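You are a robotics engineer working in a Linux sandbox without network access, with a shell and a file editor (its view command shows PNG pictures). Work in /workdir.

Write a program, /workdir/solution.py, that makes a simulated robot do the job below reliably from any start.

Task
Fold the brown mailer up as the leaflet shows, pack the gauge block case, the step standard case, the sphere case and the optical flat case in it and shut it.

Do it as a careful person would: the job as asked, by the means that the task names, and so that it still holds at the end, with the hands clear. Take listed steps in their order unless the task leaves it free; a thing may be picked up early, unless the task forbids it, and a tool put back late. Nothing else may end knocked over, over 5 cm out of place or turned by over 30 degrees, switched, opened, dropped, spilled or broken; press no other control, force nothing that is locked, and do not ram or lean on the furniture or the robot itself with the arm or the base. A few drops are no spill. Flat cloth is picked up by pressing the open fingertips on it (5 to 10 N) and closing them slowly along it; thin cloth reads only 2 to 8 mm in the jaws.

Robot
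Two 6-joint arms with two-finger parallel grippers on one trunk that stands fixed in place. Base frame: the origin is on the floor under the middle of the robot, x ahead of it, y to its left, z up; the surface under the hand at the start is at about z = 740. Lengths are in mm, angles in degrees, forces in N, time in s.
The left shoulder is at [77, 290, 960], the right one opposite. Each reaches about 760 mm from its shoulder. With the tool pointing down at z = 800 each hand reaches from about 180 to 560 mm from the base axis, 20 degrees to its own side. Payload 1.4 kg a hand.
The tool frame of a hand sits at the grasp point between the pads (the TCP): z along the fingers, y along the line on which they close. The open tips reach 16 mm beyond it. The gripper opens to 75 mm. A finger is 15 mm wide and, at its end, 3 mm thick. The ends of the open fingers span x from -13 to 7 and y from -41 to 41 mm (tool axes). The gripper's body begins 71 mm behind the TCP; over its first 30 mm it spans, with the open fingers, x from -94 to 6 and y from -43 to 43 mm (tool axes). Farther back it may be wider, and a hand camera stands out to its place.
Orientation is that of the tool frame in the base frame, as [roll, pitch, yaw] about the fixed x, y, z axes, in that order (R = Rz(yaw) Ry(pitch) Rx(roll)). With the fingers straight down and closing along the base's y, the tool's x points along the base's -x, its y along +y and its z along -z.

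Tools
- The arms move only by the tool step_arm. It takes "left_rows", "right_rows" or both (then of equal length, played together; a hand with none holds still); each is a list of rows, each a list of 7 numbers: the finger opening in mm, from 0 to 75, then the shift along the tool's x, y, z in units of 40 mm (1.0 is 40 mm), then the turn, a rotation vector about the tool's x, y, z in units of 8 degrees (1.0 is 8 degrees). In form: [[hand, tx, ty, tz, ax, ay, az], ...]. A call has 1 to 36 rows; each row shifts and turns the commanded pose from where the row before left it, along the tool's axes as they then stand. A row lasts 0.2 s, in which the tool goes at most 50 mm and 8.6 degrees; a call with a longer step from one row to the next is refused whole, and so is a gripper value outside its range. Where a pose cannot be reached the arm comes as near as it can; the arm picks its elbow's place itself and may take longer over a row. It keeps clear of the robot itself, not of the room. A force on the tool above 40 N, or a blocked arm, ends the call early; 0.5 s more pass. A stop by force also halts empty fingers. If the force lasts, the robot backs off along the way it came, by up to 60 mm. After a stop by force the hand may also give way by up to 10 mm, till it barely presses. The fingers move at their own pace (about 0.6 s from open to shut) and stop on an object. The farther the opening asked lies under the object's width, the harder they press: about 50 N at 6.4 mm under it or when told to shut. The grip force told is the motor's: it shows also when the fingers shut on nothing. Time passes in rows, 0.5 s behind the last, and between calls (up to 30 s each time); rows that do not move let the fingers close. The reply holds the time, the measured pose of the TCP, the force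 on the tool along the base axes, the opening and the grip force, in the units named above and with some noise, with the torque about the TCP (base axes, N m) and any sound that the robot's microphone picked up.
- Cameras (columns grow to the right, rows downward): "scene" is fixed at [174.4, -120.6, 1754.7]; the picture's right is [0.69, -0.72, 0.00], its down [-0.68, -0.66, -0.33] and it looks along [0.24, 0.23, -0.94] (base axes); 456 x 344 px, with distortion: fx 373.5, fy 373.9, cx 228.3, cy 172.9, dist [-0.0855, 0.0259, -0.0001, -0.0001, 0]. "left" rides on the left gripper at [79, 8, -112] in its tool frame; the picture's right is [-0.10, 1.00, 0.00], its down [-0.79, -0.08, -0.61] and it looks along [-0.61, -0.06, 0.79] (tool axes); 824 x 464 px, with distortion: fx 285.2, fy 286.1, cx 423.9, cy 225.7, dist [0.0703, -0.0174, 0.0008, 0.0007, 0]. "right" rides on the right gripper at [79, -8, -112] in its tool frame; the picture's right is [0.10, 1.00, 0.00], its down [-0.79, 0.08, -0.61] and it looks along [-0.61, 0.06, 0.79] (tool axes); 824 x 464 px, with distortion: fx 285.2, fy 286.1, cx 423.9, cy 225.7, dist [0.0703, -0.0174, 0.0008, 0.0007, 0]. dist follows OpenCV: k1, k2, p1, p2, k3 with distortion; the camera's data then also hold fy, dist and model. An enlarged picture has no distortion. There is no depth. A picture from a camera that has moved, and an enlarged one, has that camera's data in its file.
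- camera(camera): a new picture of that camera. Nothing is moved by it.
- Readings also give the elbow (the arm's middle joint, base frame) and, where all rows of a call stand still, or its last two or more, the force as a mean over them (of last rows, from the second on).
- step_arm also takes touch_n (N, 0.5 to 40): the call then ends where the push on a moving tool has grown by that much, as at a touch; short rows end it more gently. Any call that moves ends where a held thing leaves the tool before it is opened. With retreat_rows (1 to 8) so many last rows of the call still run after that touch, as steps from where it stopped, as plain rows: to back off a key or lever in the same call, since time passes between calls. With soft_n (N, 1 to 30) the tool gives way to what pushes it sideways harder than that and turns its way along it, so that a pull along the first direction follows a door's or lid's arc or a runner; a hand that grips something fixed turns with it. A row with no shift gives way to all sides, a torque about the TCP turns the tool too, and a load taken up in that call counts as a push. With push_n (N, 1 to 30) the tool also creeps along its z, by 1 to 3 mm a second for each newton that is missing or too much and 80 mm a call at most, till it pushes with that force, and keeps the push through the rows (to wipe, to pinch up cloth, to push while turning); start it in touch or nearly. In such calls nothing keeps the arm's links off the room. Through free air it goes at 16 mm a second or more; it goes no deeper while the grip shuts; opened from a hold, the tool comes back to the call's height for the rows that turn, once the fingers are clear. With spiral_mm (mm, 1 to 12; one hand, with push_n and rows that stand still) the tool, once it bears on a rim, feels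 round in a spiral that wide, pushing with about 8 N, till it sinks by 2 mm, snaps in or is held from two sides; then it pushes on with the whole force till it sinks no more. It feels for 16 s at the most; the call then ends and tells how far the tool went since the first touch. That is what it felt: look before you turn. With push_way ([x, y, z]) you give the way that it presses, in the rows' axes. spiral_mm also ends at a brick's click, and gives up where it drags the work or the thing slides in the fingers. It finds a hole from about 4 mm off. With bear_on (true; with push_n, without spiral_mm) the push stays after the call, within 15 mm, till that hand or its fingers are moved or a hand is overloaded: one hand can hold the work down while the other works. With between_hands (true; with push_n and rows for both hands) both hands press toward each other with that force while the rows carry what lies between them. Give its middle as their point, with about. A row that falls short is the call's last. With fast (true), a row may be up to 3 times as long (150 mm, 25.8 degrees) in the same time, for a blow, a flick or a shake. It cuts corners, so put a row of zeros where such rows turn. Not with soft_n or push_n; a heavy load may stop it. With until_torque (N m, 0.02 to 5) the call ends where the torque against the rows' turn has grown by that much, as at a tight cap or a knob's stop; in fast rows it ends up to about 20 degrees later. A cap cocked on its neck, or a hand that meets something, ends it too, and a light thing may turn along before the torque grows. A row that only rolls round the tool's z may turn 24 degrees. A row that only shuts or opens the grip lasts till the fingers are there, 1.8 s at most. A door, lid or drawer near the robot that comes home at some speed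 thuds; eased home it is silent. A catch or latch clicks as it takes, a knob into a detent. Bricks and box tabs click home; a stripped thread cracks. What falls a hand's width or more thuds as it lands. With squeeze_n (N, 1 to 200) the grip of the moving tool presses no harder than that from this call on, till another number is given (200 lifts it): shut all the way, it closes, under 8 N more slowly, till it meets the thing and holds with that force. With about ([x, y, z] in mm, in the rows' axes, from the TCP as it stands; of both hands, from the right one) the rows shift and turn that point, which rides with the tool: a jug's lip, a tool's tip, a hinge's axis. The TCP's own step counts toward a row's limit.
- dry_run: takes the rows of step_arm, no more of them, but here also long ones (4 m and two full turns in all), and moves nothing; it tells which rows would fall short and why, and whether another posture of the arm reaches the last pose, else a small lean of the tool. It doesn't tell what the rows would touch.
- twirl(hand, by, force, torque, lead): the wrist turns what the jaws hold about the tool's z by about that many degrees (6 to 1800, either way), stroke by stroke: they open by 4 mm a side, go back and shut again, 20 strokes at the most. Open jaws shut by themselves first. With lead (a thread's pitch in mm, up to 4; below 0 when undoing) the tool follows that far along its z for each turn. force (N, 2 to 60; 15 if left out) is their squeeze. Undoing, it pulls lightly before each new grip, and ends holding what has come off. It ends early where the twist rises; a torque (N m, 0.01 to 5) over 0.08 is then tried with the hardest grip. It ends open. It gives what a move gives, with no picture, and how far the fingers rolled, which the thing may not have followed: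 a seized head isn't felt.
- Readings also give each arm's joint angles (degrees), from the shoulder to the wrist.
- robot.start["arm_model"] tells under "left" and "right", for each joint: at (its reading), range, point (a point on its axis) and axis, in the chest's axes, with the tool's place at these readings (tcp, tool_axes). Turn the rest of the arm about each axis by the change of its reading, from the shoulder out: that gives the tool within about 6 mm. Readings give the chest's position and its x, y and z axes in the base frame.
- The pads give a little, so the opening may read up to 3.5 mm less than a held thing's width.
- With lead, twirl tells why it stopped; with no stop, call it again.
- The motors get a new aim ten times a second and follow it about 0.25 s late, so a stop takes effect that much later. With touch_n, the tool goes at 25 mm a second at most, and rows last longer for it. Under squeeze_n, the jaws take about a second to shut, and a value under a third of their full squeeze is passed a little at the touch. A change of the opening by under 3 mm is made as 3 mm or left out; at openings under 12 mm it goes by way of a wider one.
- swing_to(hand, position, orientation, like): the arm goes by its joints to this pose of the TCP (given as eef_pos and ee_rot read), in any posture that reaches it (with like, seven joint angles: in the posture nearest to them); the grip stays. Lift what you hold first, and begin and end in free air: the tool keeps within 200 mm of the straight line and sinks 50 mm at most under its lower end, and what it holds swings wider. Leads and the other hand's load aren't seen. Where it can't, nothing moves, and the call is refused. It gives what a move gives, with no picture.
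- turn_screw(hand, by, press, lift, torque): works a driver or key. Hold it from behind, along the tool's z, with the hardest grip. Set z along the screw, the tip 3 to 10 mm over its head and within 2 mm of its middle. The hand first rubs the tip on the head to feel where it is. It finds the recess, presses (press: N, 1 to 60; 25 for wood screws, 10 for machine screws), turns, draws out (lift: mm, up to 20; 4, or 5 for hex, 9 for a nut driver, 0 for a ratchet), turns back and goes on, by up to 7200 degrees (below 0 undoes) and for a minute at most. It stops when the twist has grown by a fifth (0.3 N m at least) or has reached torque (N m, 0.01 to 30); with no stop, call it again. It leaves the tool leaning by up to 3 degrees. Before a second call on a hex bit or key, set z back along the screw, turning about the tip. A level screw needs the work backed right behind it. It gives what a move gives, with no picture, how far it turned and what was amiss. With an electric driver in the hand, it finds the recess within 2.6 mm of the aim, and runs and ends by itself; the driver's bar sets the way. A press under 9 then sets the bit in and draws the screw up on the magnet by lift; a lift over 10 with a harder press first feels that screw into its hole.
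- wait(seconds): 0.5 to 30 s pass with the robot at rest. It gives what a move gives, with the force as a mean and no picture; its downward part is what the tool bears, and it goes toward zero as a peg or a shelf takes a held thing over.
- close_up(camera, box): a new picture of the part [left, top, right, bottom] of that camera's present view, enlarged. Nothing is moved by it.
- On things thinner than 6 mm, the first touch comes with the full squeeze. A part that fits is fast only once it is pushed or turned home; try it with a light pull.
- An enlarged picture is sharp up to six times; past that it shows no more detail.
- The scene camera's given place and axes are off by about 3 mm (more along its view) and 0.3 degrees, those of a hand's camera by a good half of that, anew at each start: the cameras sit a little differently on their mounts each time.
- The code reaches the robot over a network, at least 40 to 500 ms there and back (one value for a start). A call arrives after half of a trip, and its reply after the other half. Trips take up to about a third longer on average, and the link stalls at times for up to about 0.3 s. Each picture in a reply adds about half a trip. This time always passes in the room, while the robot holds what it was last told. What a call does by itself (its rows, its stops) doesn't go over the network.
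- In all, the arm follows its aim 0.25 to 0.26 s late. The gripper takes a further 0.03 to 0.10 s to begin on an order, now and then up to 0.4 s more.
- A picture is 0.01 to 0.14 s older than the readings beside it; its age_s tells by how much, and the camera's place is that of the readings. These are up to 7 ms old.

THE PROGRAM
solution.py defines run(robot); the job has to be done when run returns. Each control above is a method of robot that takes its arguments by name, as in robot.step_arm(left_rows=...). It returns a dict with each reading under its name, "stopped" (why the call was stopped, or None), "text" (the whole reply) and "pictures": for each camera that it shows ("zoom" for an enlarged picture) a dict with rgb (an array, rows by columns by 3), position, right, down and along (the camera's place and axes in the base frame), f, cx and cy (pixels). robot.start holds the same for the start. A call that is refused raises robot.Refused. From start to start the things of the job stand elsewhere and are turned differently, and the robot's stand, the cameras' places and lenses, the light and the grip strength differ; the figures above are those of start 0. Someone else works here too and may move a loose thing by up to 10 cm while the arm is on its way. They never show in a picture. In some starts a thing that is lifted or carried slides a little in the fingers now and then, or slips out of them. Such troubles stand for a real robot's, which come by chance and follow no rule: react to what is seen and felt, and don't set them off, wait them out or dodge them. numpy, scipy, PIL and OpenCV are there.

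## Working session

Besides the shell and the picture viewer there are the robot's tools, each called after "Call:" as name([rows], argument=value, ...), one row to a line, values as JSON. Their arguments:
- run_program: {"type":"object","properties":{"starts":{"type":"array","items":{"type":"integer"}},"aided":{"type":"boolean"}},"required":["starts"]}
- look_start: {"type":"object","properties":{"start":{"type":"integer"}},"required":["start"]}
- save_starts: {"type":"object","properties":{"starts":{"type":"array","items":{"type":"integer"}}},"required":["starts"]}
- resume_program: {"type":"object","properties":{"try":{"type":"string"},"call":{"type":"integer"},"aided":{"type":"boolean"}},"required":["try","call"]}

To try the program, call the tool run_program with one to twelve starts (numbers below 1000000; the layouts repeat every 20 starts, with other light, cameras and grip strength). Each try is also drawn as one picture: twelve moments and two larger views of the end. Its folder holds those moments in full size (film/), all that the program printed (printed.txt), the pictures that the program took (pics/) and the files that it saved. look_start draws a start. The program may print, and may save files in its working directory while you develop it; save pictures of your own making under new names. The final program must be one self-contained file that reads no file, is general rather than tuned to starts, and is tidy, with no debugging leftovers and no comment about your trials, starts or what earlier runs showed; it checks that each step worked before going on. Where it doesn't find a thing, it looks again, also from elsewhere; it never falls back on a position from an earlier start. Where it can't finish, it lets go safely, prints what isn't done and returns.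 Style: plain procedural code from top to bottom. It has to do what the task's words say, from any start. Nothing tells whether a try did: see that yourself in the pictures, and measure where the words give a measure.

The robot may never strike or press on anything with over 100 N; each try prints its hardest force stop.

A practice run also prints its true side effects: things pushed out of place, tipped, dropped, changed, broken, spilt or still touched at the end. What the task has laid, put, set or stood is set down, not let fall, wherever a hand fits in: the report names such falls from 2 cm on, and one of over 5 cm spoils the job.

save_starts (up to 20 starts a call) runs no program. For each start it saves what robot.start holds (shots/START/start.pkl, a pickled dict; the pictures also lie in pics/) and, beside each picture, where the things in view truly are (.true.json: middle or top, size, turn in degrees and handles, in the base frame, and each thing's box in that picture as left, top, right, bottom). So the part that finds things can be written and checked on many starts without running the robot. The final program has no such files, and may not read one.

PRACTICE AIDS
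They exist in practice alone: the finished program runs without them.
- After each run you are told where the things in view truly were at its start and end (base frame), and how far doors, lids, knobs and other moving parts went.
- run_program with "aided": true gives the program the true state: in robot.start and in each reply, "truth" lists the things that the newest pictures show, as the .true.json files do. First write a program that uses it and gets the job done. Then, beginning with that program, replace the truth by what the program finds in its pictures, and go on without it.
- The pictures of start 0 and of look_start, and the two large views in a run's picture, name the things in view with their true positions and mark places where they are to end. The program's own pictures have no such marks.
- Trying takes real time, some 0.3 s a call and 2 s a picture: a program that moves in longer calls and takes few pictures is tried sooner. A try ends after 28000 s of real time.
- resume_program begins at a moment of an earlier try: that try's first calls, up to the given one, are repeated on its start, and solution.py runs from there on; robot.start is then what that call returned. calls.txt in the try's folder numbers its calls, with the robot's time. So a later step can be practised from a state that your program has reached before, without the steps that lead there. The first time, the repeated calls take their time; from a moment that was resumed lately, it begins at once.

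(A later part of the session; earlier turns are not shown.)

Call:
run_program(starts=[0,1,2,3,5,9,14,18], aided=true)

```text
start 0: the program ran to its end; ended at 1267 s after 607 calls; force stops 1, the hardest at 40 N; side effects: none; picture: runs/075_start0/film.png
truly, at the start (base frame, mm): brown mailer middle [403.0, 18.0, 741.0], turned -92.0 degrees; gauge block case middle [297.0, 298.0, 750.0], turned -86.0 degrees; brown mailer inside top [407.0, 18.0, 743.0], turned -92.0 degrees; step standard case middle [411.0, 315.0, 749.0], turned 153.0 degrees; sphere case middle [566.0, -237.0, 752.0], turned 96.0 degrees; optical flat case middle [372.0, -298.0, 749.0], turned -82.0 degrees; brown mailer right front ear middle [317.0, -87.0, 741.0], turned to -0.0 degrees (shut 90.0, open 0.0); brown mailer right wall top middle [397.0, -132.0, 741.0], turned to 0.0 degrees (shut 90.0, open 0.0); brown mailer right inner wall middle [395.0, -163.0, 741.0], turned to 0.0 degrees (shut 90.0, open 0.0); brown mailer right outer wall middle [398.0, -99.0, 741.0], turned to -0.0 degrees (shut 90.0, open 0.0); brown mailer left front ear middle [326.0, 130.0, 741.0], turned to -0.0 degrees (shut 90.0, open 0.0); brown mailer front wall middle [321.0, 22.0, 741.0], turned to 0.0 degrees (shut 90.0, open 0.0); brown mailer left outer wall middle [408.0, 136.0, 741.0], turned to -0.0 degrees (shut 90.0, open 0.0); brown mailer left wall top middle [410.0, 168.0, 741.0], turned to 0.0 degrees (shut 90.0, open 0.0); brown mailer left inner wall middle [411.0, 200.0, 741.0], turned to 0.0 degrees (shut 90.0, open 0.0); brown mailer right back ear middle [480.0, -94.0, 741.0], turned to 0.0 degrees (shut 90.0, open 0.0)
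truly, at the end (base frame, mm): brown mailer middle [419.0, 5.0, 741.0], turned -92.0 degrees; gauge block case middle [538.0, 290.0, 750.0], turned -90.0 degrees; brown mailer inside top [423.0, 5.0, 743.0], turned -92.0 degrees; step standard case middle [535.0, 211.0, 749.0], turned 90.0 degrees; sphere case middle [566.0, -237.0, 752.0], turned 96.0 degrees; optical flat case middle [540.0, -313.0, 749.0], turned -90.0 degrees; brown mailer right lid wing middle [472.0, -95.0, 853.0], turned to 0.1 degrees (shut 90.0, open 0.0); brown mailer left lid wing middle [478.0, 101.0, 853.0], turned to 0.0 degrees (shut 90.0, open 0.0); brown mailer right wall top middle [417.0, -81.0, 800.0], turned to 81.3 degrees (shut 90.0, open 0.0); brown mailer left wall top middle [424.0, 149.0, 755.0], turned to 96.8 degrees (shut 90.0, open 0.0); brown mailer right outer wall middle [417.0, -84.0, 771.0], turned to 89.6 degrees (shut 90.0, open 0.0); brown mailer right front ear middle [386.0, -80.0, 770.0], turned to 89.5 degrees (shut 90.0, open 0.0); brown mailer left front ear middle [391.0, 89.0, 770.0], turned to 93.1 degrees (shut 90.0, open 0.0); brown mailer right inner wall middle [417.0, -77.0, 772.0], turned to 97.9 degrees (shut 90.0, open 0.0); brown mailer tuck flap middle [476.0, 3.0, 930.0], turned to -0.6 degrees (shut 90.0, open 0.0); brown mailer left inner wall middle [423.0, 120.0, 752.0], turned to 85.1 degrees (shut 90.0, open 0.0)
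truly, parts that move: brown mailer right front ear turns from 90 (shut) to 0 (open) degrees: -0 at the start, -6.8 to 158.4 on the way, 89.5 at the end; brown mailer right wall top turns from 90 (shut) to 0 (open) degrees: 0 at the start, -0.4 to 102.1 on the way, 81.3 at the end; brown mailer right inner wall turns from 90 (shut) to 0 (open) degrees: 0 at the start, -2 to 111.8 on the way, 97.9 at the end; brown mailer right outer wall turns from 90 (shut) to 0 (open) degrees: -0 at the start, -0.1 to 92.3 on the way, 89.6 at the end; brown mailer left front ear turns from 90 (shut) to 0 (open) degrees: -0 at the start, -9.5 to 160.1 on the way, 93.1 at the end; brown mailer front wall turns from 90 (shut) to 0 (open) degrees: 0 at the start, 0 to 138.2 on the way, 87.9 at the end; brown mailer left outer wall turns from 90 (shut) to 0 (open) degrees: -0 at the start, -0.1 to 41.7 on the way, 10 at the end; brown mailer left wall top turns from 90 (shut) to 0 (open) degrees: 0 at the start, -0.2 to 112.2 on the way, 96.8 at the end
 STOPPED 419 stopped in row 3 (right hand): the held thing left the tool; the commanded pose is now the measured one
 STOPPED 421 stopped in row 3 (right hand): the held thing left the tool; the commanded pose is now the measured one
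 STOPPED 463 stopped in row 3 (right hand): the force on the tool passed its limit at 40 N (the readings are from after the
FAILED 607 the left side wall did not lock 0@0 1@52 2@122 3@193 4@240 5@305 6@367 7@444

start 1: the program ran to its end; ended at 1384 s after 782 calls; force stops 0; side effects: none; picture: runs/075_start1/film.png
truly, at the start (base frame, mm): brown mailer middle [343.0, 46.0, 741.0], turned -88.0 degrees; gauge block case middle [347.0, 321.0, 750.0], turned 68.0 degrees; brown mailer inside top [347.0, 46.0, 743.0], turned -88.0 degrees; step standard case middle [446.0, 356.0, 749.0], turned -26.0 degrees; sphere case middle [340.0, -231.0, 752.0], turned -42.0 degrees; optical flat case middle [547.0, -231.0, 749.0], turned 130.0 degrees; brown mailer right wall top middle [349.0, -103.0, 741.0], turned to 0.0 degrees (shut 90.0, open 0.0); brown mailer left inner wall middle [336.0, 228.0, 741.0], turned to 0.0 degrees (shut 90.0, open 0.0); brown mailer right inner wall middle [350.0, -135.0, 741.0], turned to 0.0 degrees (shut 90.0, open 0.0); brown mailer right outer wall middle [348.0, -71.0, 741.0], turned to -0.0 degrees (shut 90.0, open 0.0); brown mailer left wall top middle [338.0, 196.0, 741.0], turned to 0.0 degrees (shut 90.0, open 0.0); brown mailer right front ear middle [266.0, -65.0, 741.0], turned to -0.0 degrees (shut 90.0, open 0.0); brown mailer left outer wall middle [339.0, 164.0, 741.0], turned to -0.0 degrees (shut 90.0, open 0.0); brown mailer left back ear middle [421.0, 158.0, 741.0], turned to 0.0 degrees (shut 90.0, open 0.0); brown mailer right back ear middle [429.0, -59.0, 741.0], turned to 0.0 degrees (shut 90.0, open 0.0); brown mailer left front ear middle [258.0, 152.0, 741.0], turned to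 -0.0 degrees (shut 90.0, open 0.0)
truly, at the end (base frame, mm): brown mailer right wall top middle [409.0, -88.0, 800.0], turned to 81.4 degrees (shut 90.0, open 0.0); brown mailer left wall top middle [412.0, 82.0, 800.0], turned to 83.0 degrees (shut 90.0, open 0.0); brown mailer right outer wall middle [409.0, -92.0, 771.0], turned to 89.6 degrees (shut 90.0, open 0.0); brown mailer left outer wall middle [412.0, 85.0, 771.0], turned to 89.6 degrees (shut 90.0, open 0.0); brown mailer right lid wing middle [410.0, -80.0, 776.0], turned to 90.7 degrees (shut 90.0, open 0.0); brown mailer left lid wing middle [413.0, 73.0, 776.0], turned to 92.0 degrees (shut 90.0, open 0.0); brown mailer right inner wall middle [410.0, -84.0, 772.0], turned to 97.8 degrees (shut 90.0, open 0.0); brown mailer left inner wall middle [412.0, 78.0, 772.0], turned to 96.2 degrees (shut 90.0, open 0.0); brown mailer lid middle [411.0, -3.0, 797.0], turned to 91.2 degrees (shut 90.0, open 0.0); brown mailer front wall middle [356.0, -2.0, 770.0], turned to 89.2 degrees (shut 90.0, open 0.0); brown mailer tuck flap middle [359.0, -2.0, 770.0], turned to 88.4 degrees (shut 90.0, open 0.0); brown mailer back wall middle [464.0, -4.0, 771.0], turned to 91.2 degrees (shut 90.0, open 0.0); red stop ring middle [395.0, -470.0, 750.0], turned -90.0 degrees; probe hood middle [485.0, -470.0, 772.0], turned -90.0 degrees; leaflet middle [746.0, 10.0, 873.0], turned -90.0 degrees
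truly, parts that move: brown mailer right wall top turns from 90 (shut) to 0 (open) degrees: 0 at the start, -0.2 to 103.2 on the way, 81.4 at the end; brown mailer left inner wall turns from 90 (shut) to 0 (open) degrees: 0 at the start, -0.8 to 109.4 on the way, 96.2 at the end; brown mailer right inner wall turns from 90 (shut) to 0 (open) degrees: 0 at the start, -4.6 to 112.9 on the way, 97.8 at the end; brown mailer right outer wall turns from 90 (shut) to 0 (open) degrees: -0 at the start, -0.1 to 92.1 on the way, 89.6 at the end; brown mailer left wall top turns from 90 (shut) to 0 (open) degrees: 0 at the start, -0.2 to 106.2 on the way, 83 at the end; brown mailer right front ear turns from 90 (shut) to 0 (open) degrees: -0 at the start, -6.2 to 148.8 on the way, 89.5 at the end; brown mailer left outer wall turns from 90 (shut) to 0 (open) degrees: -0 at the start, -0 to 90.6 on the way, 89.6 at the end; brown mailer left back ear turns from 90 (shut) to 0 (open) degrees: 0 at the start, -11.3 to 147.4 on the way, 89.5 at the end
 STOPPED 539 stopped in row 6 (left hand): the held thing left the tool; the commanded pose is now the measured one
DONE 0@0 1@50 2@152 3@242 4@280 5@360 6@418 7@488 8@555 9@582 10@606 11@634 12@660 13@724 14@746

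start 2: the program ran to its end; ended at 1607 s after 854 calls; force stops 0; side effects: none; picture: runs/075_start2/film.png
truly, at the start (base frame, mm): brown mailer middle [463.0, 101.0, 741.0], turned -83.0 degrees; gauge block case middle [345.0, 267.0, 750.0], turned 139.0 degrees; brown mailer inside top [467.0, 101.0, 743.0], turned -83.0 degrees; step standard case middle [524.0, 384.0, 749.0], turned 92.0 degrees; sphere case middle [443.0, -165.0, 752.0], turned 70.0 degrees; optical flat case middle [645.0, -184.0, 749.0], turned 129.0 degrees; brown mailer left front ear middle [368.0, 199.0, 741.0], turned to -0.0 degrees (shut 90.0, open 0.0); brown mailer left outer wall middle [448.0, 218.0, 741.0], turned to -0.0 degrees (shut 90.0, open 0.0); brown mailer left wall top middle [444.0, 250.0, 741.0], turned to 0.0 degrees (shut 90.0, open 0.0); brown mailer front wall middle [381.0, 91.0, 741.0], turned to 0.0 degrees (shut 90.0, open 0.0); brown mailer left inner wall middle [440.0, 281.0, 741.0], turned to 0.0 degrees (shut 90.0, open 0.0); blue lens middle [415.0, -420.0, 750.0], turned -90.0 degrees; scratched gold lens middle [395.0, -500.0, 750.0], turned -90.0 degrees; brown mailer left back ear middle [530.0, 219.0, 741.0], turned to 0.0 degrees (shut 90.0, open 0.0); red stop ring middle [495.0, -420.0, 750.0], turned -90.0 degrees; brown mailer back wall middle [545.0, 111.0, 741.0], turned to -0.0 degrees (shut 90.0, open 0.0)
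truly, at the end (base frame, mm): brown mailer middle [412.0, -19.0, 741.0], turned -90.0 degrees; gauge block case middle [399.0, -28.0, 753.0], turned 90.0 degrees; brown mailer inside top [416.0, -19.0, 743.0], turned -90.0 degrees; step standard case middle [442.0, -37.0, 752.0], turned 91.0 degrees; optical flat case middle [397.0, -78.0, 752.0], turned 90.0 degrees; brown mailer left lid wing middle [411.0, 57.0, 820.0], turned to 92.7 degrees (shut 90.0, open 0.0); brown mailer right lid wing middle [412.0, -97.0, 820.0], turned to 89.1 degrees (shut 90.0, open 0.0); brown mailer left wall top middle [412.0, 66.0, 800.0], turned to 81.7 degrees (shut 90.0, open 0.0); brown mailer right wall top middle [413.0, -104.0, 799.0], turned to 93.8 degrees (shut 90.0, open 0.0); brown mailer left outer wall middle [412.0, 69.0, 771.0], turned to 89.6 degrees (shut 90.0, open 0.0); brown mailer right outer wall middle [413.0, -108.0, 771.0], turned to 89.5 degrees (shut 90.0, open 0.0); brown mailer left inner wall middle [412.0, 62.0, 772.0], turned to 97.5 degrees (shut 90.0, open 0.0); brown mailer tuck flap middle [363.0, -20.0, 865.0], turned to 53.7 degrees (shut 90.0, open 0.0); brown mailer lid middle [426.0, -19.0, 835.0], turned to 46.6 degrees (shut 90.0, open 0.0); blue lens middle [415.0, -420.0, 750.0], turned -90.0 degrees; brown mailer front wall middle [358.0, -20.0, 770.0], turned to 89.8 degrees (shut 90.0, open 0.0)
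truly, parts that move: brown mailer left front ear turns from 90 (shut) to 0 (open) degrees: -0 at the start, -10.2 to 149 on the way, 89.5 at the end; brown mailer left outer wall turns from 90 (shut) to 0 (open) degrees: -0 at the start, -0.1 to 90.4 on the way, 89.6 at the end; brown mailer left wall top turns from 90 (shut) to 0 (open) degrees: 0 at the start, -0.2 to 102.9 on the way, 81.7 at the end; brown mailer front wall turns from 90 (shut) to 0 (open) degrees: 0 at the start, 0 to 138 on the way, 89.8 at the end; brown mailer left inner wall turns from 90 (shut) to 0 (open) degrees: 0 at the start, -8.1 to 111.9 on the way, 97.5 at the end; brown mailer left back ear turns from 90 (shut) to 0 (open) degrees: 0 at the start, -11 to 152.1 on the way, 89.5 at the end; brown mailer back wall turns from 90 (shut) to 0 (open) degrees: -0 at the start, -0 to 139.8 on the way, 91.3 at the end; brown mailer left lid wing turns from 90 (shut) to 0 (open) degrees: 0 at the start, -0.4 to 156.7 on the way, 92.7 at the end
 STOPPED 528 stopped in row 5 (left hand): the held thing left the tool; the commanded pose is now the measured one
 STOPPED 531 stopped in row 2 (left hand): the held thing left the tool; the commanded pose is now the measured one
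 STOPPED 598 stopped in row 11 (left hand): the held thing left the tool; the commanded pose is now the measured one
 STOPPED 734 stopped in row 2 (right hand): the arm was blocked; the commanded pose is now the measured one
 STOPPED 735 stopped in row 7 (right hand): the arm was blocked; the commanded pose is now the measured one
 STOPPED 736 stopped in row 7 (right hand): the arm was blocked; the commanded pose is now the measured one
FAILED 854 the lid is not shut 0@0 1@46 2@167 3@243 4@284 5@359 6@418 7@489 8@547 9@568 10@591 11@639 12@666 13@719 14@748

start 3: the program ran to its end; ended at 1521 s after 872 calls; force stops 0; side effects: none; picture: runs/075_start3/film.png
truly, at the start (base frame, mm): brown mailer middle [445.0, 115.0, 741.0], turned -96.0 degrees; gauge block case middle [659.0, 395.0, 750.0], turned -16.0 degrees; brown mailer inside top [449.0, 115.0, 743.0], turned -96.0 degrees; step standard case middle [413.0, 425.0, 749.0], turned -99.0 degrees; sphere case middle [526.0, -109.0, 752.0], turned -178.0 degrees; optical flat case middle [415.0, -254.0, 749.0], turned -116.0 degrees; brown mailer right front ear middle [353.0, 16.0, 741.0], turned to -0.0 degrees (shut 90.0, open 0.0); brown mailer left front ear middle [376.0, 232.0, 741.0], turned to -0.0 degrees (shut 90.0, open 0.0); brown mailer right inner wall middle [426.0, -66.0, 741.0], turned to 0.0 degrees (shut 90.0, open 0.0); brown mailer right wall top middle [429.0, -34.0, 741.0], turned to 0.0 degrees (shut 90.0, open 0.0); brown mailer right outer wall middle [433.0, -2.0, 741.0], turned to -0.0 degrees (shut 90.0, open 0.0); brown mailer front wall middle [363.0, 124.0, 741.0], turned to 0.0 degrees (shut 90.0, open 0.0); brown mailer left outer wall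 middle [458.0, 232.0, 741.0], turned to -0.0 degrees (shut 90.0, open 0.0); brown mailer left wall top middle [461.0, 264.0, 741.0], turned to 0.0 degrees (shut 90.0, open 0.0); brown mailer left inner wall middle [465.0, 296.0, 741.0], turned to 0.0 degrees (shut 90.0, open 0.0); brown mailer right back ear middle [515.0, -2.0, 741.0], turned to 0.0 degrees (shut 90.0, open 0.0)
truly, at the end (base frame, mm): brown mailer right wall top middle [405.0, -92.0, 800.0], turned to 84.3 degrees (shut 90.0, open 0.0); brown mailer left wall top middle [404.0, 79.0, 800.0], turned to 85.9 degrees (shut 90.0, open 0.0); brown mailer right outer wall middle [405.0, -95.0, 771.0], turned to 89.5 degrees (shut 90.0, open 0.0); brown mailer left outer wall middle [404.0, 82.0, 771.0], turned to 89.5 degrees (shut 90.0, open 0.0); brown mailer right lid wing middle [405.0, -82.0, 776.0], turned to 92.6 degrees (shut 90.0, open 0.0); brown mailer right inner wall middle [405.0, -88.0, 772.0], turned to 95.0 degrees (shut 90.0, open 0.0); brown mailer left lid wing middle [404.0, 70.0, 776.0], turned to 92.9 degrees (shut 90.0, open 0.0); brown mailer left inner wall middle [404.0, 75.0, 772.0], turned to 93.4 degrees (shut 90.0, open 0.0); blue lens middle [415.0, -370.0, 750.0], turned -90.0 degrees; brown mailer lid middle [404.0, -6.0, 797.0], turned to 91.2 degrees (shut 90.0, open 0.0); red stop ring middle [495.0, -370.0, 750.0], turned -90.0 degrees; brown mailer front wall middle [350.0, -7.0, 770.0], turned to 89.2 degrees (shut 90.0, open 0.0); brown mailer tuck flap middle [353.0, -7.0, 769.0], turned to 88.3 degrees (shut 90.0, open 0.0); brown mailer back wall middle [457.0, -6.0, 771.0], turned to 91.2 degrees (shut 90.0, open 0.0); scratched gold lens middle [395.0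, -450.0, 750.0], turned -90.0 degrees; probe hood middle [585.0, -370.0, 772.0], turned -90.0 degrees
truly, parts that move: brown mailer right front ear turns from 90 (shut) to 0 (open) degrees: -0 at the start, -7.7 to 150.1 on the way, 89.5 at the end; brown mailer left front ear turns from 90 (shut) to 0 (open) degrees: -0 at the start, -9.7 to 148.1 on the way, 89.5 at the end; brown mailer right inner wall turns from 90 (shut) to 0 (open) degrees: 0 at the start, -7.7 to 111.3 on the way, 95 at the end; brown mailer right wall top turns from 90 (shut) to 0 (open) degrees: 0 at the start, -0.1 to 101.8 on the way, 84.3 at the end; brown mailer right outer wall turns from 90 (shut) to 0 (open) degrees: -0 at the start, -0.1 to 91.2 on the way, 89.5 at the end; brown mailer front wall turns from 90 (shut) to 0 (open) degrees: 0 at the start, 0 to 138.5 on the way, 89.2 at the end; brown mailer left outer wall turns from 90 (shut) to 0 (open) degrees: -0 at the start, -0.1 to 90.4 on the way, 89.5 at the end; brown mailer left wall top turns from 90 (shut) to 0 (open) degrees: 0 at the start, -0.2 to 108.4 on the way, 85.9 at the end
 STOPPED 604 stopped in row 9 (right hand): the held thing left the tool; the commanded pose is now the measured one
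 STOPPED 853 stopped in row 3 (left hand): the held thing left the tool; the commanded pose is now the measured one
DONE 0@0 1@98 2@215 3@270 4@312 5@390 6@450 7@519 8@566 9@593 10@646 11@673 12@698 13@753 14@834

start 5: the program ran to its end; ended at 1365 s after 711 calls; force stops 2, the hardest at 40 N; side effects: none; picture: runs/075_start5/film.png
truly, at the start (base frame, mm): brown mailer middle [375.0, 67.0, 741.0], turned -94.0 degrees; gauge block case middle [394.0, 355.0, 750.0], turned -175.0 degrees; brown mailer inside top [379.0, 67.0, 743.0], turned -94.0 degrees; step standard case middle [292.0, 260.0, 749.0], turned -97.0 degrees; sphere case middle [601.0, -185.0, 752.0], turned 36.0 degrees; optical flat case middle [516.0, -161.0, 749.0], turned 13.0 degrees; scratched gold lens middle [345.0, -500.0, 750.0], turned -90.0 degrees; blue lens middle [365.0, -420.0, 750.0], turned -90.0 degrees; red stop ring middle [445.0, -420.0, 750.0], turned -90.0 degrees; probe hood middle [535.0, -420.0, 772.0], turned -90.0 degrees; brown mailer left front ear middle [302.0, 182.0, 741.0], turned to -0.0 degrees (shut 90.0, open 0.0); brown mailer left outer wall middle [384.0, 184.0, 741.0], turned to -0.0 degrees (shut 90.0, open 0.0); brown mailer front wall middle [293.0, 73.0, 741.0], turned to 0.0 degrees (shut 90.0, open 0.0); brown mailer left wall top middle [386.0, 217.0, 741.0], turned to 0.0 degrees (shut 90.0, open 0.0); brown mailer left inner wall middle [389.0, 248.0, 741.0], turned to 0.0 degrees (shut 90.0, open 0.0); brown mailer left back ear middle [465.0, 169.0, 741.0], turned to 0.0 degrees (shut 90.0, open 0.0)
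truly, at the end (base frame, mm): brown mailer middle [409.0, 4.0, 741.0], turned -86.0 degrees; gauge block case middle [582.0, 211.0, 750.0], turned 89.0 degrees; brown mailer inside top [413.0, 4.0, 743.0], turned -86.0 degrees; step standard case middle [531.0, 229.0, 749.0], turned -90.0 degrees; sphere case middle [532.0, -294.0, 752.0], turned 0.0 degrees; optical flat case middle [553.0, -224.0, 749.0], turned -90.0 degrees; brown mailer left lid wing middle [483.0, 107.0, 849.0], turned to 0.0 degrees (shut 90.0, open 0.0); brown mailer right inner wall middle [418.0, -122.0, 793.0], turned to 2.8 degrees (shut 90.0, open 0.0); brown mailer right lid wing middle [497.0, -89.0, 849.0], turned to 0.1 degrees (shut 90.0, open 0.0); brown mailer right wall top middle [419.0, -137.0, 765.0], turned to 94.3 degrees (shut 90.0, open 0.0); brown mailer left inner wall middle [397.0, 185.0, 743.0], turned to 0.1 degrees (shut 90.0, open 0.0); brown mailer left front ear middle [361.0, 85.0, 776.0], turned to 91.8 degrees (shut 90.0, open 0.0); brown mailer left wall top middle [399.0, 153.0, 742.0], turned to -0.2 degrees (shut 90.0, open 0.0); brown mailer right front ear middle [373.0, -83.0, 776.0], turned to 92.6 degrees (shut 90.0, open 0.0); brown mailer left back ear middle [441.0, 92.0, 774.0], turned to 86.7 degrees (shut 90.0, open 0.0); brown mailer right outer wall middle [418.0, -112.0, 752.0], turned to 20.7 degrees (shut 90.0, open 0.0)
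truly, parts that move: brown mailer left front ear turns from 90 (shut) to 0 (open) degrees: -0 at the start, -9.8 to 155.2 on the way, 91.8 at the end; brown mailer left outer wall turns from 90 (shut) to 0 (open) degrees: -0 at the start, -0 to 1.5 on the way, 0.9 at the end; brown mailer front wall turns from 90 (shut) to 0 (open) degrees: 0 at the start, 0 to 138.2 on the way, 67.9 at the end; brown mailer left wall top turns from 90 (shut) to 0 (open) degrees: 0 at the start, -0.4 to 0.2 on the way, -0.2 at the end; brown mailer left inner wall turns from 90 (shut) to 0 (open) degrees: 0 at the start, 0 to 0.5 on the way, 0.1 at the end; brown mailer left back ear turns from 90 (shut) to 0 (open) degrees: 0 at the start, -9.5 to 146.8 on the way, 86.7 at the end; brown mailer right inner wall turns from 90 (shut) to 0 (open) degrees: 0 at the start, -19.9 to 38 on the way, 2.8 at the end; brown mailer right wall top turns from 90 (shut) to 0 (open) degrees: 0 at the start, -0.2 to 156.9 on the way, 94.3 at the end
 STOPPED 322 stopped in row 5 (left hand): the force on the tool passed its limit at 40 N (the readings are from after the 
 STOPPED 622 stopped in row 1 (left hand): the force on the tool passed its limit at 40 N (the readings are from after the 
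FAILED 711 the right side wall did not lock 0@0 1@54 2@173 3@240 4@296 5@379 6@439

start 9: the program ran to its end; ended at 1261 s after 722 calls; force stops 8, the hardest at 40 N; side effects: none; picture: runs/075_start9/film.png
truly, at the start (base frame, mm): brown mailer middle [457.0, 136.0, 741.0], turned -85.0 degrees; gauge block case middle [460.0, 476.0, 750.0], turned -59.0 degrees; brown mailer inside top [461.0, 137.0, 743.0], turned -85.0 degrees; step standard case middle [346.0, 323.0, 749.0], turned -115.0 degrees; sphere case middle [537.0, -274.0, 752.0], turned -94.0 degrees; optical flat case middle [463.0, -247.0, 749.0], turned -160.0 degrees; brown mailer left front ear middle [366.0, 238.0, 741.0], turned to -0.0 degrees (shut 90.0, open 0.0); brown mailer front wall middle [374.0, 129.0, 741.0], turned to 0.0 degrees (shut 90.0, open 0.0); brown mailer left outer wall middle [447.0, 253.0, 741.0], turned to -0.0 degrees (shut 90.0, open 0.0); brown mailer left wall top middle [444.0, 286.0, 741.0], turned to 0.0 degrees (shut 90.0, open 0.0); brown mailer left inner wall middle [441.0, 317.0, 741.0], turned to 0.0 degrees (shut 90.0, open 0.0); brown mailer right front ear middle [385.0, 21.0, 741.0], turned to -0.0 degrees (shut 90.0, open 0.0); brown mailer left back ear middle [529.0, 251.0, 741.0], turned to 0.0 degrees (shut 90.0, open 0.0); brown mailer back wall middle [540.0, 143.0, 741.0], turned to -0.0 degrees (shut 90.0, open 0.0); brown mailer right inner wall middle [472.0, -45.0, 741.0], turned to 0.0 degrees (shut 90.0, open 0.0); brown mailer right wall top middle [469.0, -13.0, 741.0], turned to 0.0 degrees (shut 90.0, open 0.0)
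truly, at the end (base frame, mm): brown mailer middle [411.0, -12.0, 741.0], turned -92.0 degrees; gauge block case middle [470.0, 517.0, 750.0], turned -45.0 degrees; brown mailer inside top [415.0, -12.0, 743.0], turned -92.0 degrees; step standard case middle [442.0, 14.0, 752.0], turned -92.0 degrees; sphere case middle [438.0, -43.0, 755.0], turned -91.0 degrees; optical flat case middle [577.0, -297.0, 749.0], turned -89.0 degrees; brown mailer right lid wing middle [463.0, -112.0, 853.0], turned to -0.0 degrees (shut 90.0, open 0.0); brown mailer left lid wing middle [469.0, 84.0, 853.0], turned to -0.6 degrees (shut 90.0, open 0.0); brown mailer left wall top middle [414.0, 73.0, 800.0], turned to 83.8 degrees (shut 90.0, open 0.0); brown mailer right wall top middle [408.0, -97.0, 800.0], turned to 81.6 degrees (shut 90.0, open 0.0); brown mailer left outer wall middle [414.0, 76.0, 771.0], turned to 89.6 degrees (shut 90.0, open 0.0); brown mailer right outer wall middle [408.0, -101.0, 771.0], turned to 89.6 degrees (shut 90.0, open 0.0); brown mailer tuck flap middle [467.0, -14.0, 930.0], turned to -0.6 degrees (shut 90.0, open 0.0); brown mailer left inner wall middle [414.0, 70.0, 772.0], turned to 96.5 degrees (shut 90.0, open 0.0); brown mailer right inner wall middle [409.0, -94.0, 772.0], turned to 97.6 degrees (shut 90.0, open 0.0); brown mailer right back ear middle [439.0, -98.0, 769.0], turned to 89.5 degrees (shut 90.0, open 0.0)
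truly, parts that move: brown mailer left front ear turns from 90 (shut) to 0 (open) degrees: -0 at the start, -9.3 to 150.8 on the way, 89.5 at the end; brown mailer front wall turns from 90 (shut) to 0 (open) degrees: 0 at the start, 0 to 138.1 on the way, 89.3 at the end; brown mailer left outer wall turns from 90 (shut) to 0 (open) degrees: -0 at the start, -0 to 90.4 on the way, 89.6 at the end; brown mailer left wall top turns from 90 (shut) to 0 (open) degrees: 0 at the start, -0.2 to 102.1 on the way, 83.8 at the end; brown mailer left inner wall turns from 90 (shut) to 0 (open) degrees: 0 at the start, -10.3 to 110.2 on the way, 96.5 at the end; brown mailer right front ear turns from 90 (shut) to 0 (open) degrees: -0 at the start, -6.6 to 146.2 on the way, 89.5 at the end; brown mailer left back ear turns from 90 (shut) to 0 (open) degrees: 0 at the start, -10.5 to 146.3 on the way, 89.5 at the end; brown mailer back wall turns from 90 (shut) to 0 (open) degrees: -0 at the start, -0 to 139.5 on the way, 89.3 at the end
 STOPPED 515 stopped in row 4 (left hand): the held thing left the tool; the commanded pose is now the measured one
 STOPPED 583 stopped in row 10 (left hand): the force on the tool passed its limit at 40 N (the readings are from after the
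 STOPPED 648 stopped in row 11 (left hand): the force on the tool passed its limit at 40 N (the readings are from after the
 STOPPED 650 stopped in row 5 (left hand): the force on the tool passed its limit at 40 N (the readings are from after the 
 STOPPED 669 stopped in row 11 (left hand): the force on the tool passed its limit at 40 N (the readings are from after the
 STOPPED 690 stopped in row 12 (left hand): the force on the tool passed its limit at 40 N (the readings are from after the
 STOPPED 692 stopped in row 6 (left hand): the force on the tool passed its limit at 40 N (the readings are from after the 
 STOPPED 711 stopped in row 10 (left hand): the force on the tool passed its limit at 40 N (the readings are from after the
 STOPPED 713 stopped in row 4 (left hand): the force on the tool passed its limit at 40 N (the readings are from after the 
FAILED 722 the gauge block case could not be packed 0@0 1@44 2@156 3@227 4@271 5@346 6@407 7@474 8@531 9@556 10@582

start 14: the program ran to its end; ended at 1657 s after 834 calls; force stops 0; side effects: none; picture: runs/075_start14/film.png
truly, at the start (base frame, mm): brown mailer middle [460.0, 93.0, 741.0], turned -114.0 degrees; gauge block case middle [487.0, 339.0, 750.0], turned -145.0 degrees; brown mailer inside top [464.0, 91.0, 743.0], turned -114.0 degrees; step standard case middle [396.0, 322.0, 749.0], turned 56.0 degrees; sphere case middle [484.0, -133.0, 752.0], turned -13.0 degrees; optical flat case middle [408.0, -203.0, 749.0], turned -7.0 degrees; brown mailer right front ear middle [341.0, 27.0, 741.0], turned to -0.0 degrees (shut 90.0, open 0.0); brown mailer right inner wall middle [385.0, -73.0, 741.0], turned to 0.0 degrees (shut 90.0, open 0.0); brown mailer right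 wall top middle [398.0, -44.0, 741.0], turned to 0.0 degrees (shut 90.0, open 0.0); brown mailer right outer wall middle [412.0, -14.0, 741.0], turned to -0.0 degrees (shut 90.0, open 0.0); brown mailer left front ear middle [430.0, 225.0, 741.0], turned to -0.0 degrees (shut 90.0, open 0.0); brown mailer front wall middle [385.0, 127.0, 741.0], turned to 0.0 degrees (shut 90.0, open 0.0); brown mailer left outer wall middle [508.0, 200.0, 741.0], turned to -0.0 degrees (shut 90.0, open 0.0); brown mailer right back ear middle [490.0, -40.0, 741.0], turned to 0.0 degrees (shut 90.0, open 0.0); brown mailer left wall top middle [522.0, 229.0, 741.0], turned to 0.0 degrees (shut 90.0, open 0.0); brown mailer left inner wall middle [535.0, 258.0, 741.0], turned to 0.0 degrees (shut 90.0, open 0.0)
truly, at the end (base frame, mm): brown mailer left wall top middle [419.0, 73.0, 800.0], turned to 80.9 degrees (shut 90.0, open 0.0); brown mailer right wall top middle [419.0, -98.0, 800.0], turned to 82.4 degrees (shut 90.0, open 0.0); brown mailer left outer wall middle [419.0, 76.0, 771.0], turned to 89.6 degrees (shut 90.0, open 0.0); brown mailer left lid wing middle [419.0, 64.0, 776.0], turned to 91.8 degrees (shut 90.0, open 0.0); brown mailer left inner wall middle [419.0, 69.0, 772.0], turned to 98.3 degrees (shut 90.0, open 0.0); brown mailer right outer wall middle [419.0, -101.0, 771.0], turned to 89.6 degrees (shut 90.0, open 0.0); brown mailer right inner wall middle [419.0, -94.0, 772.0], turned to 96.9 degrees (shut 90.0, open 0.0); brown mailer right lid wing middle [420.0, -88.0, 776.0], turned to 94.8 degrees (shut 90.0, open 0.0); brown mailer lid middle [419.0, -12.0, 797.0], turned to 91.2 degrees (shut 90.0, open 0.0); blue lens middle [415.0, -420.0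, 750.0], turned -90.0 degrees; brown mailer front wall middle [365.0, -13.0, 770.0], turned to 89.2 degrees (shut 90.0, open 0.0); brown mailer tuck flap middle [368.0, -13.0, 770.0], turned to 88.4 degrees (shut 90.0, open 0.0); brown mailer back wall middle [472.0, -12.0, 771.0], turned to 91.2 degrees (shut 90.0, open 0.0); red stop ring middle [495.0, -420.0, 750.0], turned -90.0 degrees; probe hood middle [585.0, -420.0, 772.0], turned -90.0 degrees; scratched gold lens middle [395.0, -500.0, 750.0], turned -90.0 degrees
truly, parts that move: brown mailer right front ear turns from 90 (shut) to 0 (open) degrees: -0 at the start, -6.8 to 149.5 on the way, 89.5 at the end; brown mailer right inner wall turns from 90 (shut) to 0 (open) degrees: 0 at the start, -2.9 to 111.3 on the way, 96.9 at the end; brown mailer right wall top turns from 90 (shut) to 0 (open) degrees: 0 at the start, -0.3 to 106.3 on the way, 82.4 at the end; brown mailer right outer wall turns from 90 (shut) to 0 (open) degrees: -0 at the start, -0.1 to 90.5 on the way, 89.6 at the end; brown mailer left front ear turns from 90 (shut) to 0 (open) degrees: -0 at the start, -9.4 to 150.4 on the way, 89.5 at the end; brown mailer front wall turns from 90 (shut) to 0 (open) degrees: 0 at the start, 0 to 138.2 on the way, 89.2 at the end; brown mailer left outer wall turns from 90 (shut) to 0 (open) degrees: -0 at the start, -0 to 90.4 on the way, 89.6 at the end; brown mailer right back ear turns from 90 (shut) to 0 (open) degrees: 0 at the start, -1.1 to 152 on the way, 89.5 at the end
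 STOPPED 478 stopped in row 2 (right hand): the held thing left the tool; the commanded pose is now the measured one
 STOPPED 479 stopped in row 1 (right hand): the held thing left the tool; the commanded pose is now the measured one
 STOPPED 533 stopped in row 5 (left hand): the held thing left the tool; the commanded pose is now the measured one
 STOPPED 634 stopped in row 7 (right hand): the held thing left the tool; the commanded pose is now the measured one
 STOPPED 660 stopped in row 6 (right hand): the held thing left the tool; the commanded pose is now the measured one
DONE 0@0 1@46 2@195 3@246 4@285 5@369 6@428 7@496 8@549 9@573 10@594 11@622 12@702 13@770 14@792

start 18: the program ran to its end; ended at 1610 s after 905 calls; force stops 1, the hardest at 40 N; side effects: none; picture: runs/075_start18/film.png
truly, at the start (base frame, mm): brown mailer middle [391.0, 29.0, 741.0], turned -125.0 degrees; gauge block case middle [359.0, 322.0, 750.0], turned -27.0 degrees; brown mailer inside top [394.0, 27.0, 743.0], turned -125.0 degrees; step standard case middle [520.0, 373.0, 749.0], turned 106.0 degrees; sphere case middle [363.0, -320.0, 752.0], turned 50.0 degrees; optical flat case middle [338.0, -235.0, 749.0], turned -96.0 degrees; brown mailer right wall top middle [304.0, -93.0, 741.0], turned to 0.0 degrees (shut 90.0, open 0.0); brown mailer right inner wall middle [285.0, -119.0, 741.0], turned to 0.0 degrees (shut 90.0, open 0.0); brown mailer right outer wall middle [322.0, -66.0, 741.0], turned to -0.0 degrees (shut 90.0, open 0.0); brown mailer right back ear middle [394.0, -106.0, 741.0], turned to 0.0 degrees (shut 90.0, open 0.0); brown mailer right front ear middle [261.0, -12.0, 741.0], turned to -0.0 degrees (shut 90.0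, open 0.0); brown mailer right lid wing middle [468.0, -146.0, 741.0], turned to 0.0 degrees (shut 90.0, open 0.0); brown mailer back wall middle [458.0, -19.0, 741.0], turned to -0.0 degrees (shut 90.0, open 0.0); brown mailer front wall middle [323.0, 77.0, 741.0], turned to 0.0 degrees (shut 90.0, open 0.0); brown mailer left front ear middle [387.0, 165.0, 741.0], turned to -0.0 degrees (shut 90.0, open 0.0); brown mailer lid middle [524.0, -66.0, 741.0], turned to -0.0 degrees (shut 90.0, open 0.0)
truly, at the end (base frame, mm): brown mailer left wall top middle [411.0, 81.0, 800.0], turned to 82.9 degrees (shut 90.0, open 0.0); brown mailer right wall top middle [417.0, -89.0, 800.0], turned to 84.2 degrees (shut 90.0, open 0.0); brown mailer left outer wall middle [411.0, 84.0, 771.0], turned to 89.6 degrees (shut 90.0, open 0.0); brown mailer right outer wall middle [417.0, -93.0, 771.0], turned to 89.6 degrees (shut 90.0, open 0.0); brown mailer left lid wing middle [412.0, 72.0, 776.0], turned to 90.6 degrees (shut 90.0, open 0.0); brown mailer left inner wall middle [411.0, 77.0, 772.0], turned to 96.3 degrees (shut 90.0, open 0.0); brown mailer right lid wing middle [418.0, -82.0, 776.0], turned to 87.8 degrees (shut 90.0, open 0.0); brown mailer right inner wall middle [417.0, -86.0, 772.0], turned to 96.2 degrees (shut 90.0, open 0.0); brown mailer lid middle [415.0, -4.0, 797.0], turned to 91.3 degrees (shut 90.0, open 0.0); brown mailer front wall middle [360.0, -6.0, 770.0], turned to 89.2 degrees (shut 90.0, open 0.0); brown mailer tuck flap middle [363.0, -6.0, 769.0], turned to 88.3 degrees (shut 90.0, open 0.0); brown mailer back wall middle [468.0, -2.0, 771.0], turned to 91.2 degrees (shut 90.0, open 0.0); red stop ring middle [395.0, -470.0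, 750.0], turned -90.0 degrees; probe hood middle [485.0, -470.0, 772.0], turned -90.0 degrees; leaflet middle [741.0, 14.0, 873.0], turned -90.0 degrees
truly, parts that move: brown mailer right wall top turns from 90 (shut) to 0 (open) degrees: 0 at the start, -0.4 to 103 on the way, 84.2 at the end; brown mailer right inner wall turns from 90 (shut) to 0 (open) degrees: 0 at the start, -7.8 to 113 on the way, 96.2 at the end; brown mailer right outer wall turns from 90 (shut) to 0 (open) degrees: -0 at the start, -0.1 to 91.5 on the way, 89.6 at the end; brown mailer right back ear turns from 90 (shut) to 0 (open) degrees: 0 at the start, -1.1 to 149.7 on the way, 89.5 at the end; brown mailer right front ear turns from 90 (shut) to 0 (open) degrees: -0 at the start, -7.3 to 150.8 on the way, 89.5 at the end; brown mailer right lid wing turns from 90 (shut) to 0 (open) degrees: 0 at the start, 0 to 158.2 on the way, 87.8 at the end; brown mailer back wall turns from 90 (shut) to 0 (open) degrees: -0 at the start, -0 to 139 on the way, 91.2 at the end; brown mailer front wall turns from 90 (shut) to 0 (open) degrees: 0 at the start, 0 to 138.4 on the way, 89.2 at the end
 STOPPED 491 stopped in row 2 (right hand): the held thing left the tool; the commanded pose is now the measured one
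 STOPPED 532 stopped in row 3 (right hand): the force on the tool passed its limit at 40 N (the readings are from after the
 STOPPED 794 stopped in row 2 (right hand): the arm was blocked; the commanded pose is now the measured one
 STOPPED 795 stopped in row 4 (right hand): the arm was blocked; the commanded pose is now the measured one
 STOPPED 796 stopped in row 5 (right hand): the arm was blocked; the commanded pose is now the measured one
 STOPPED 797 stopped in row 5 (right hand): the arm was blocked; the commanded pose is now the measured one
 STOPPED 798 stopped in row 5 (right hand): the arm was blocked; the commanded pose is now the measured one
DONE 0@0 1@54 2@157 3@253 4@298 5@380 6@438 7@513 8@591 9@617 10@642 11@667 12@690 13@757 14@862
```

```bash
cd /workdir; ls; ls runs | tail -12; wc -l dev/p[0-9].py dev/dbg.py solution.py
```

```text
__pycache__
dev
dev_ctx4
dev_ctx6
dev_ctx8
pics
runs
shots
solution.py
start0
071_start7
072_start7
073_start7
074_start7
075_start0
075_start1
075_start14
075_start18
075_start2
075_start3
075_start5
075_start9
   295 dev/p1.py
   417 dev/p2.py
    83 dev/p3.py
   474 dev/p4.py
   310 dev/p5.py
   165 dev/p6.py
    51 dev/p7.py
   108 dev/dbg.py
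  1905 solution.py
  3808 total
```

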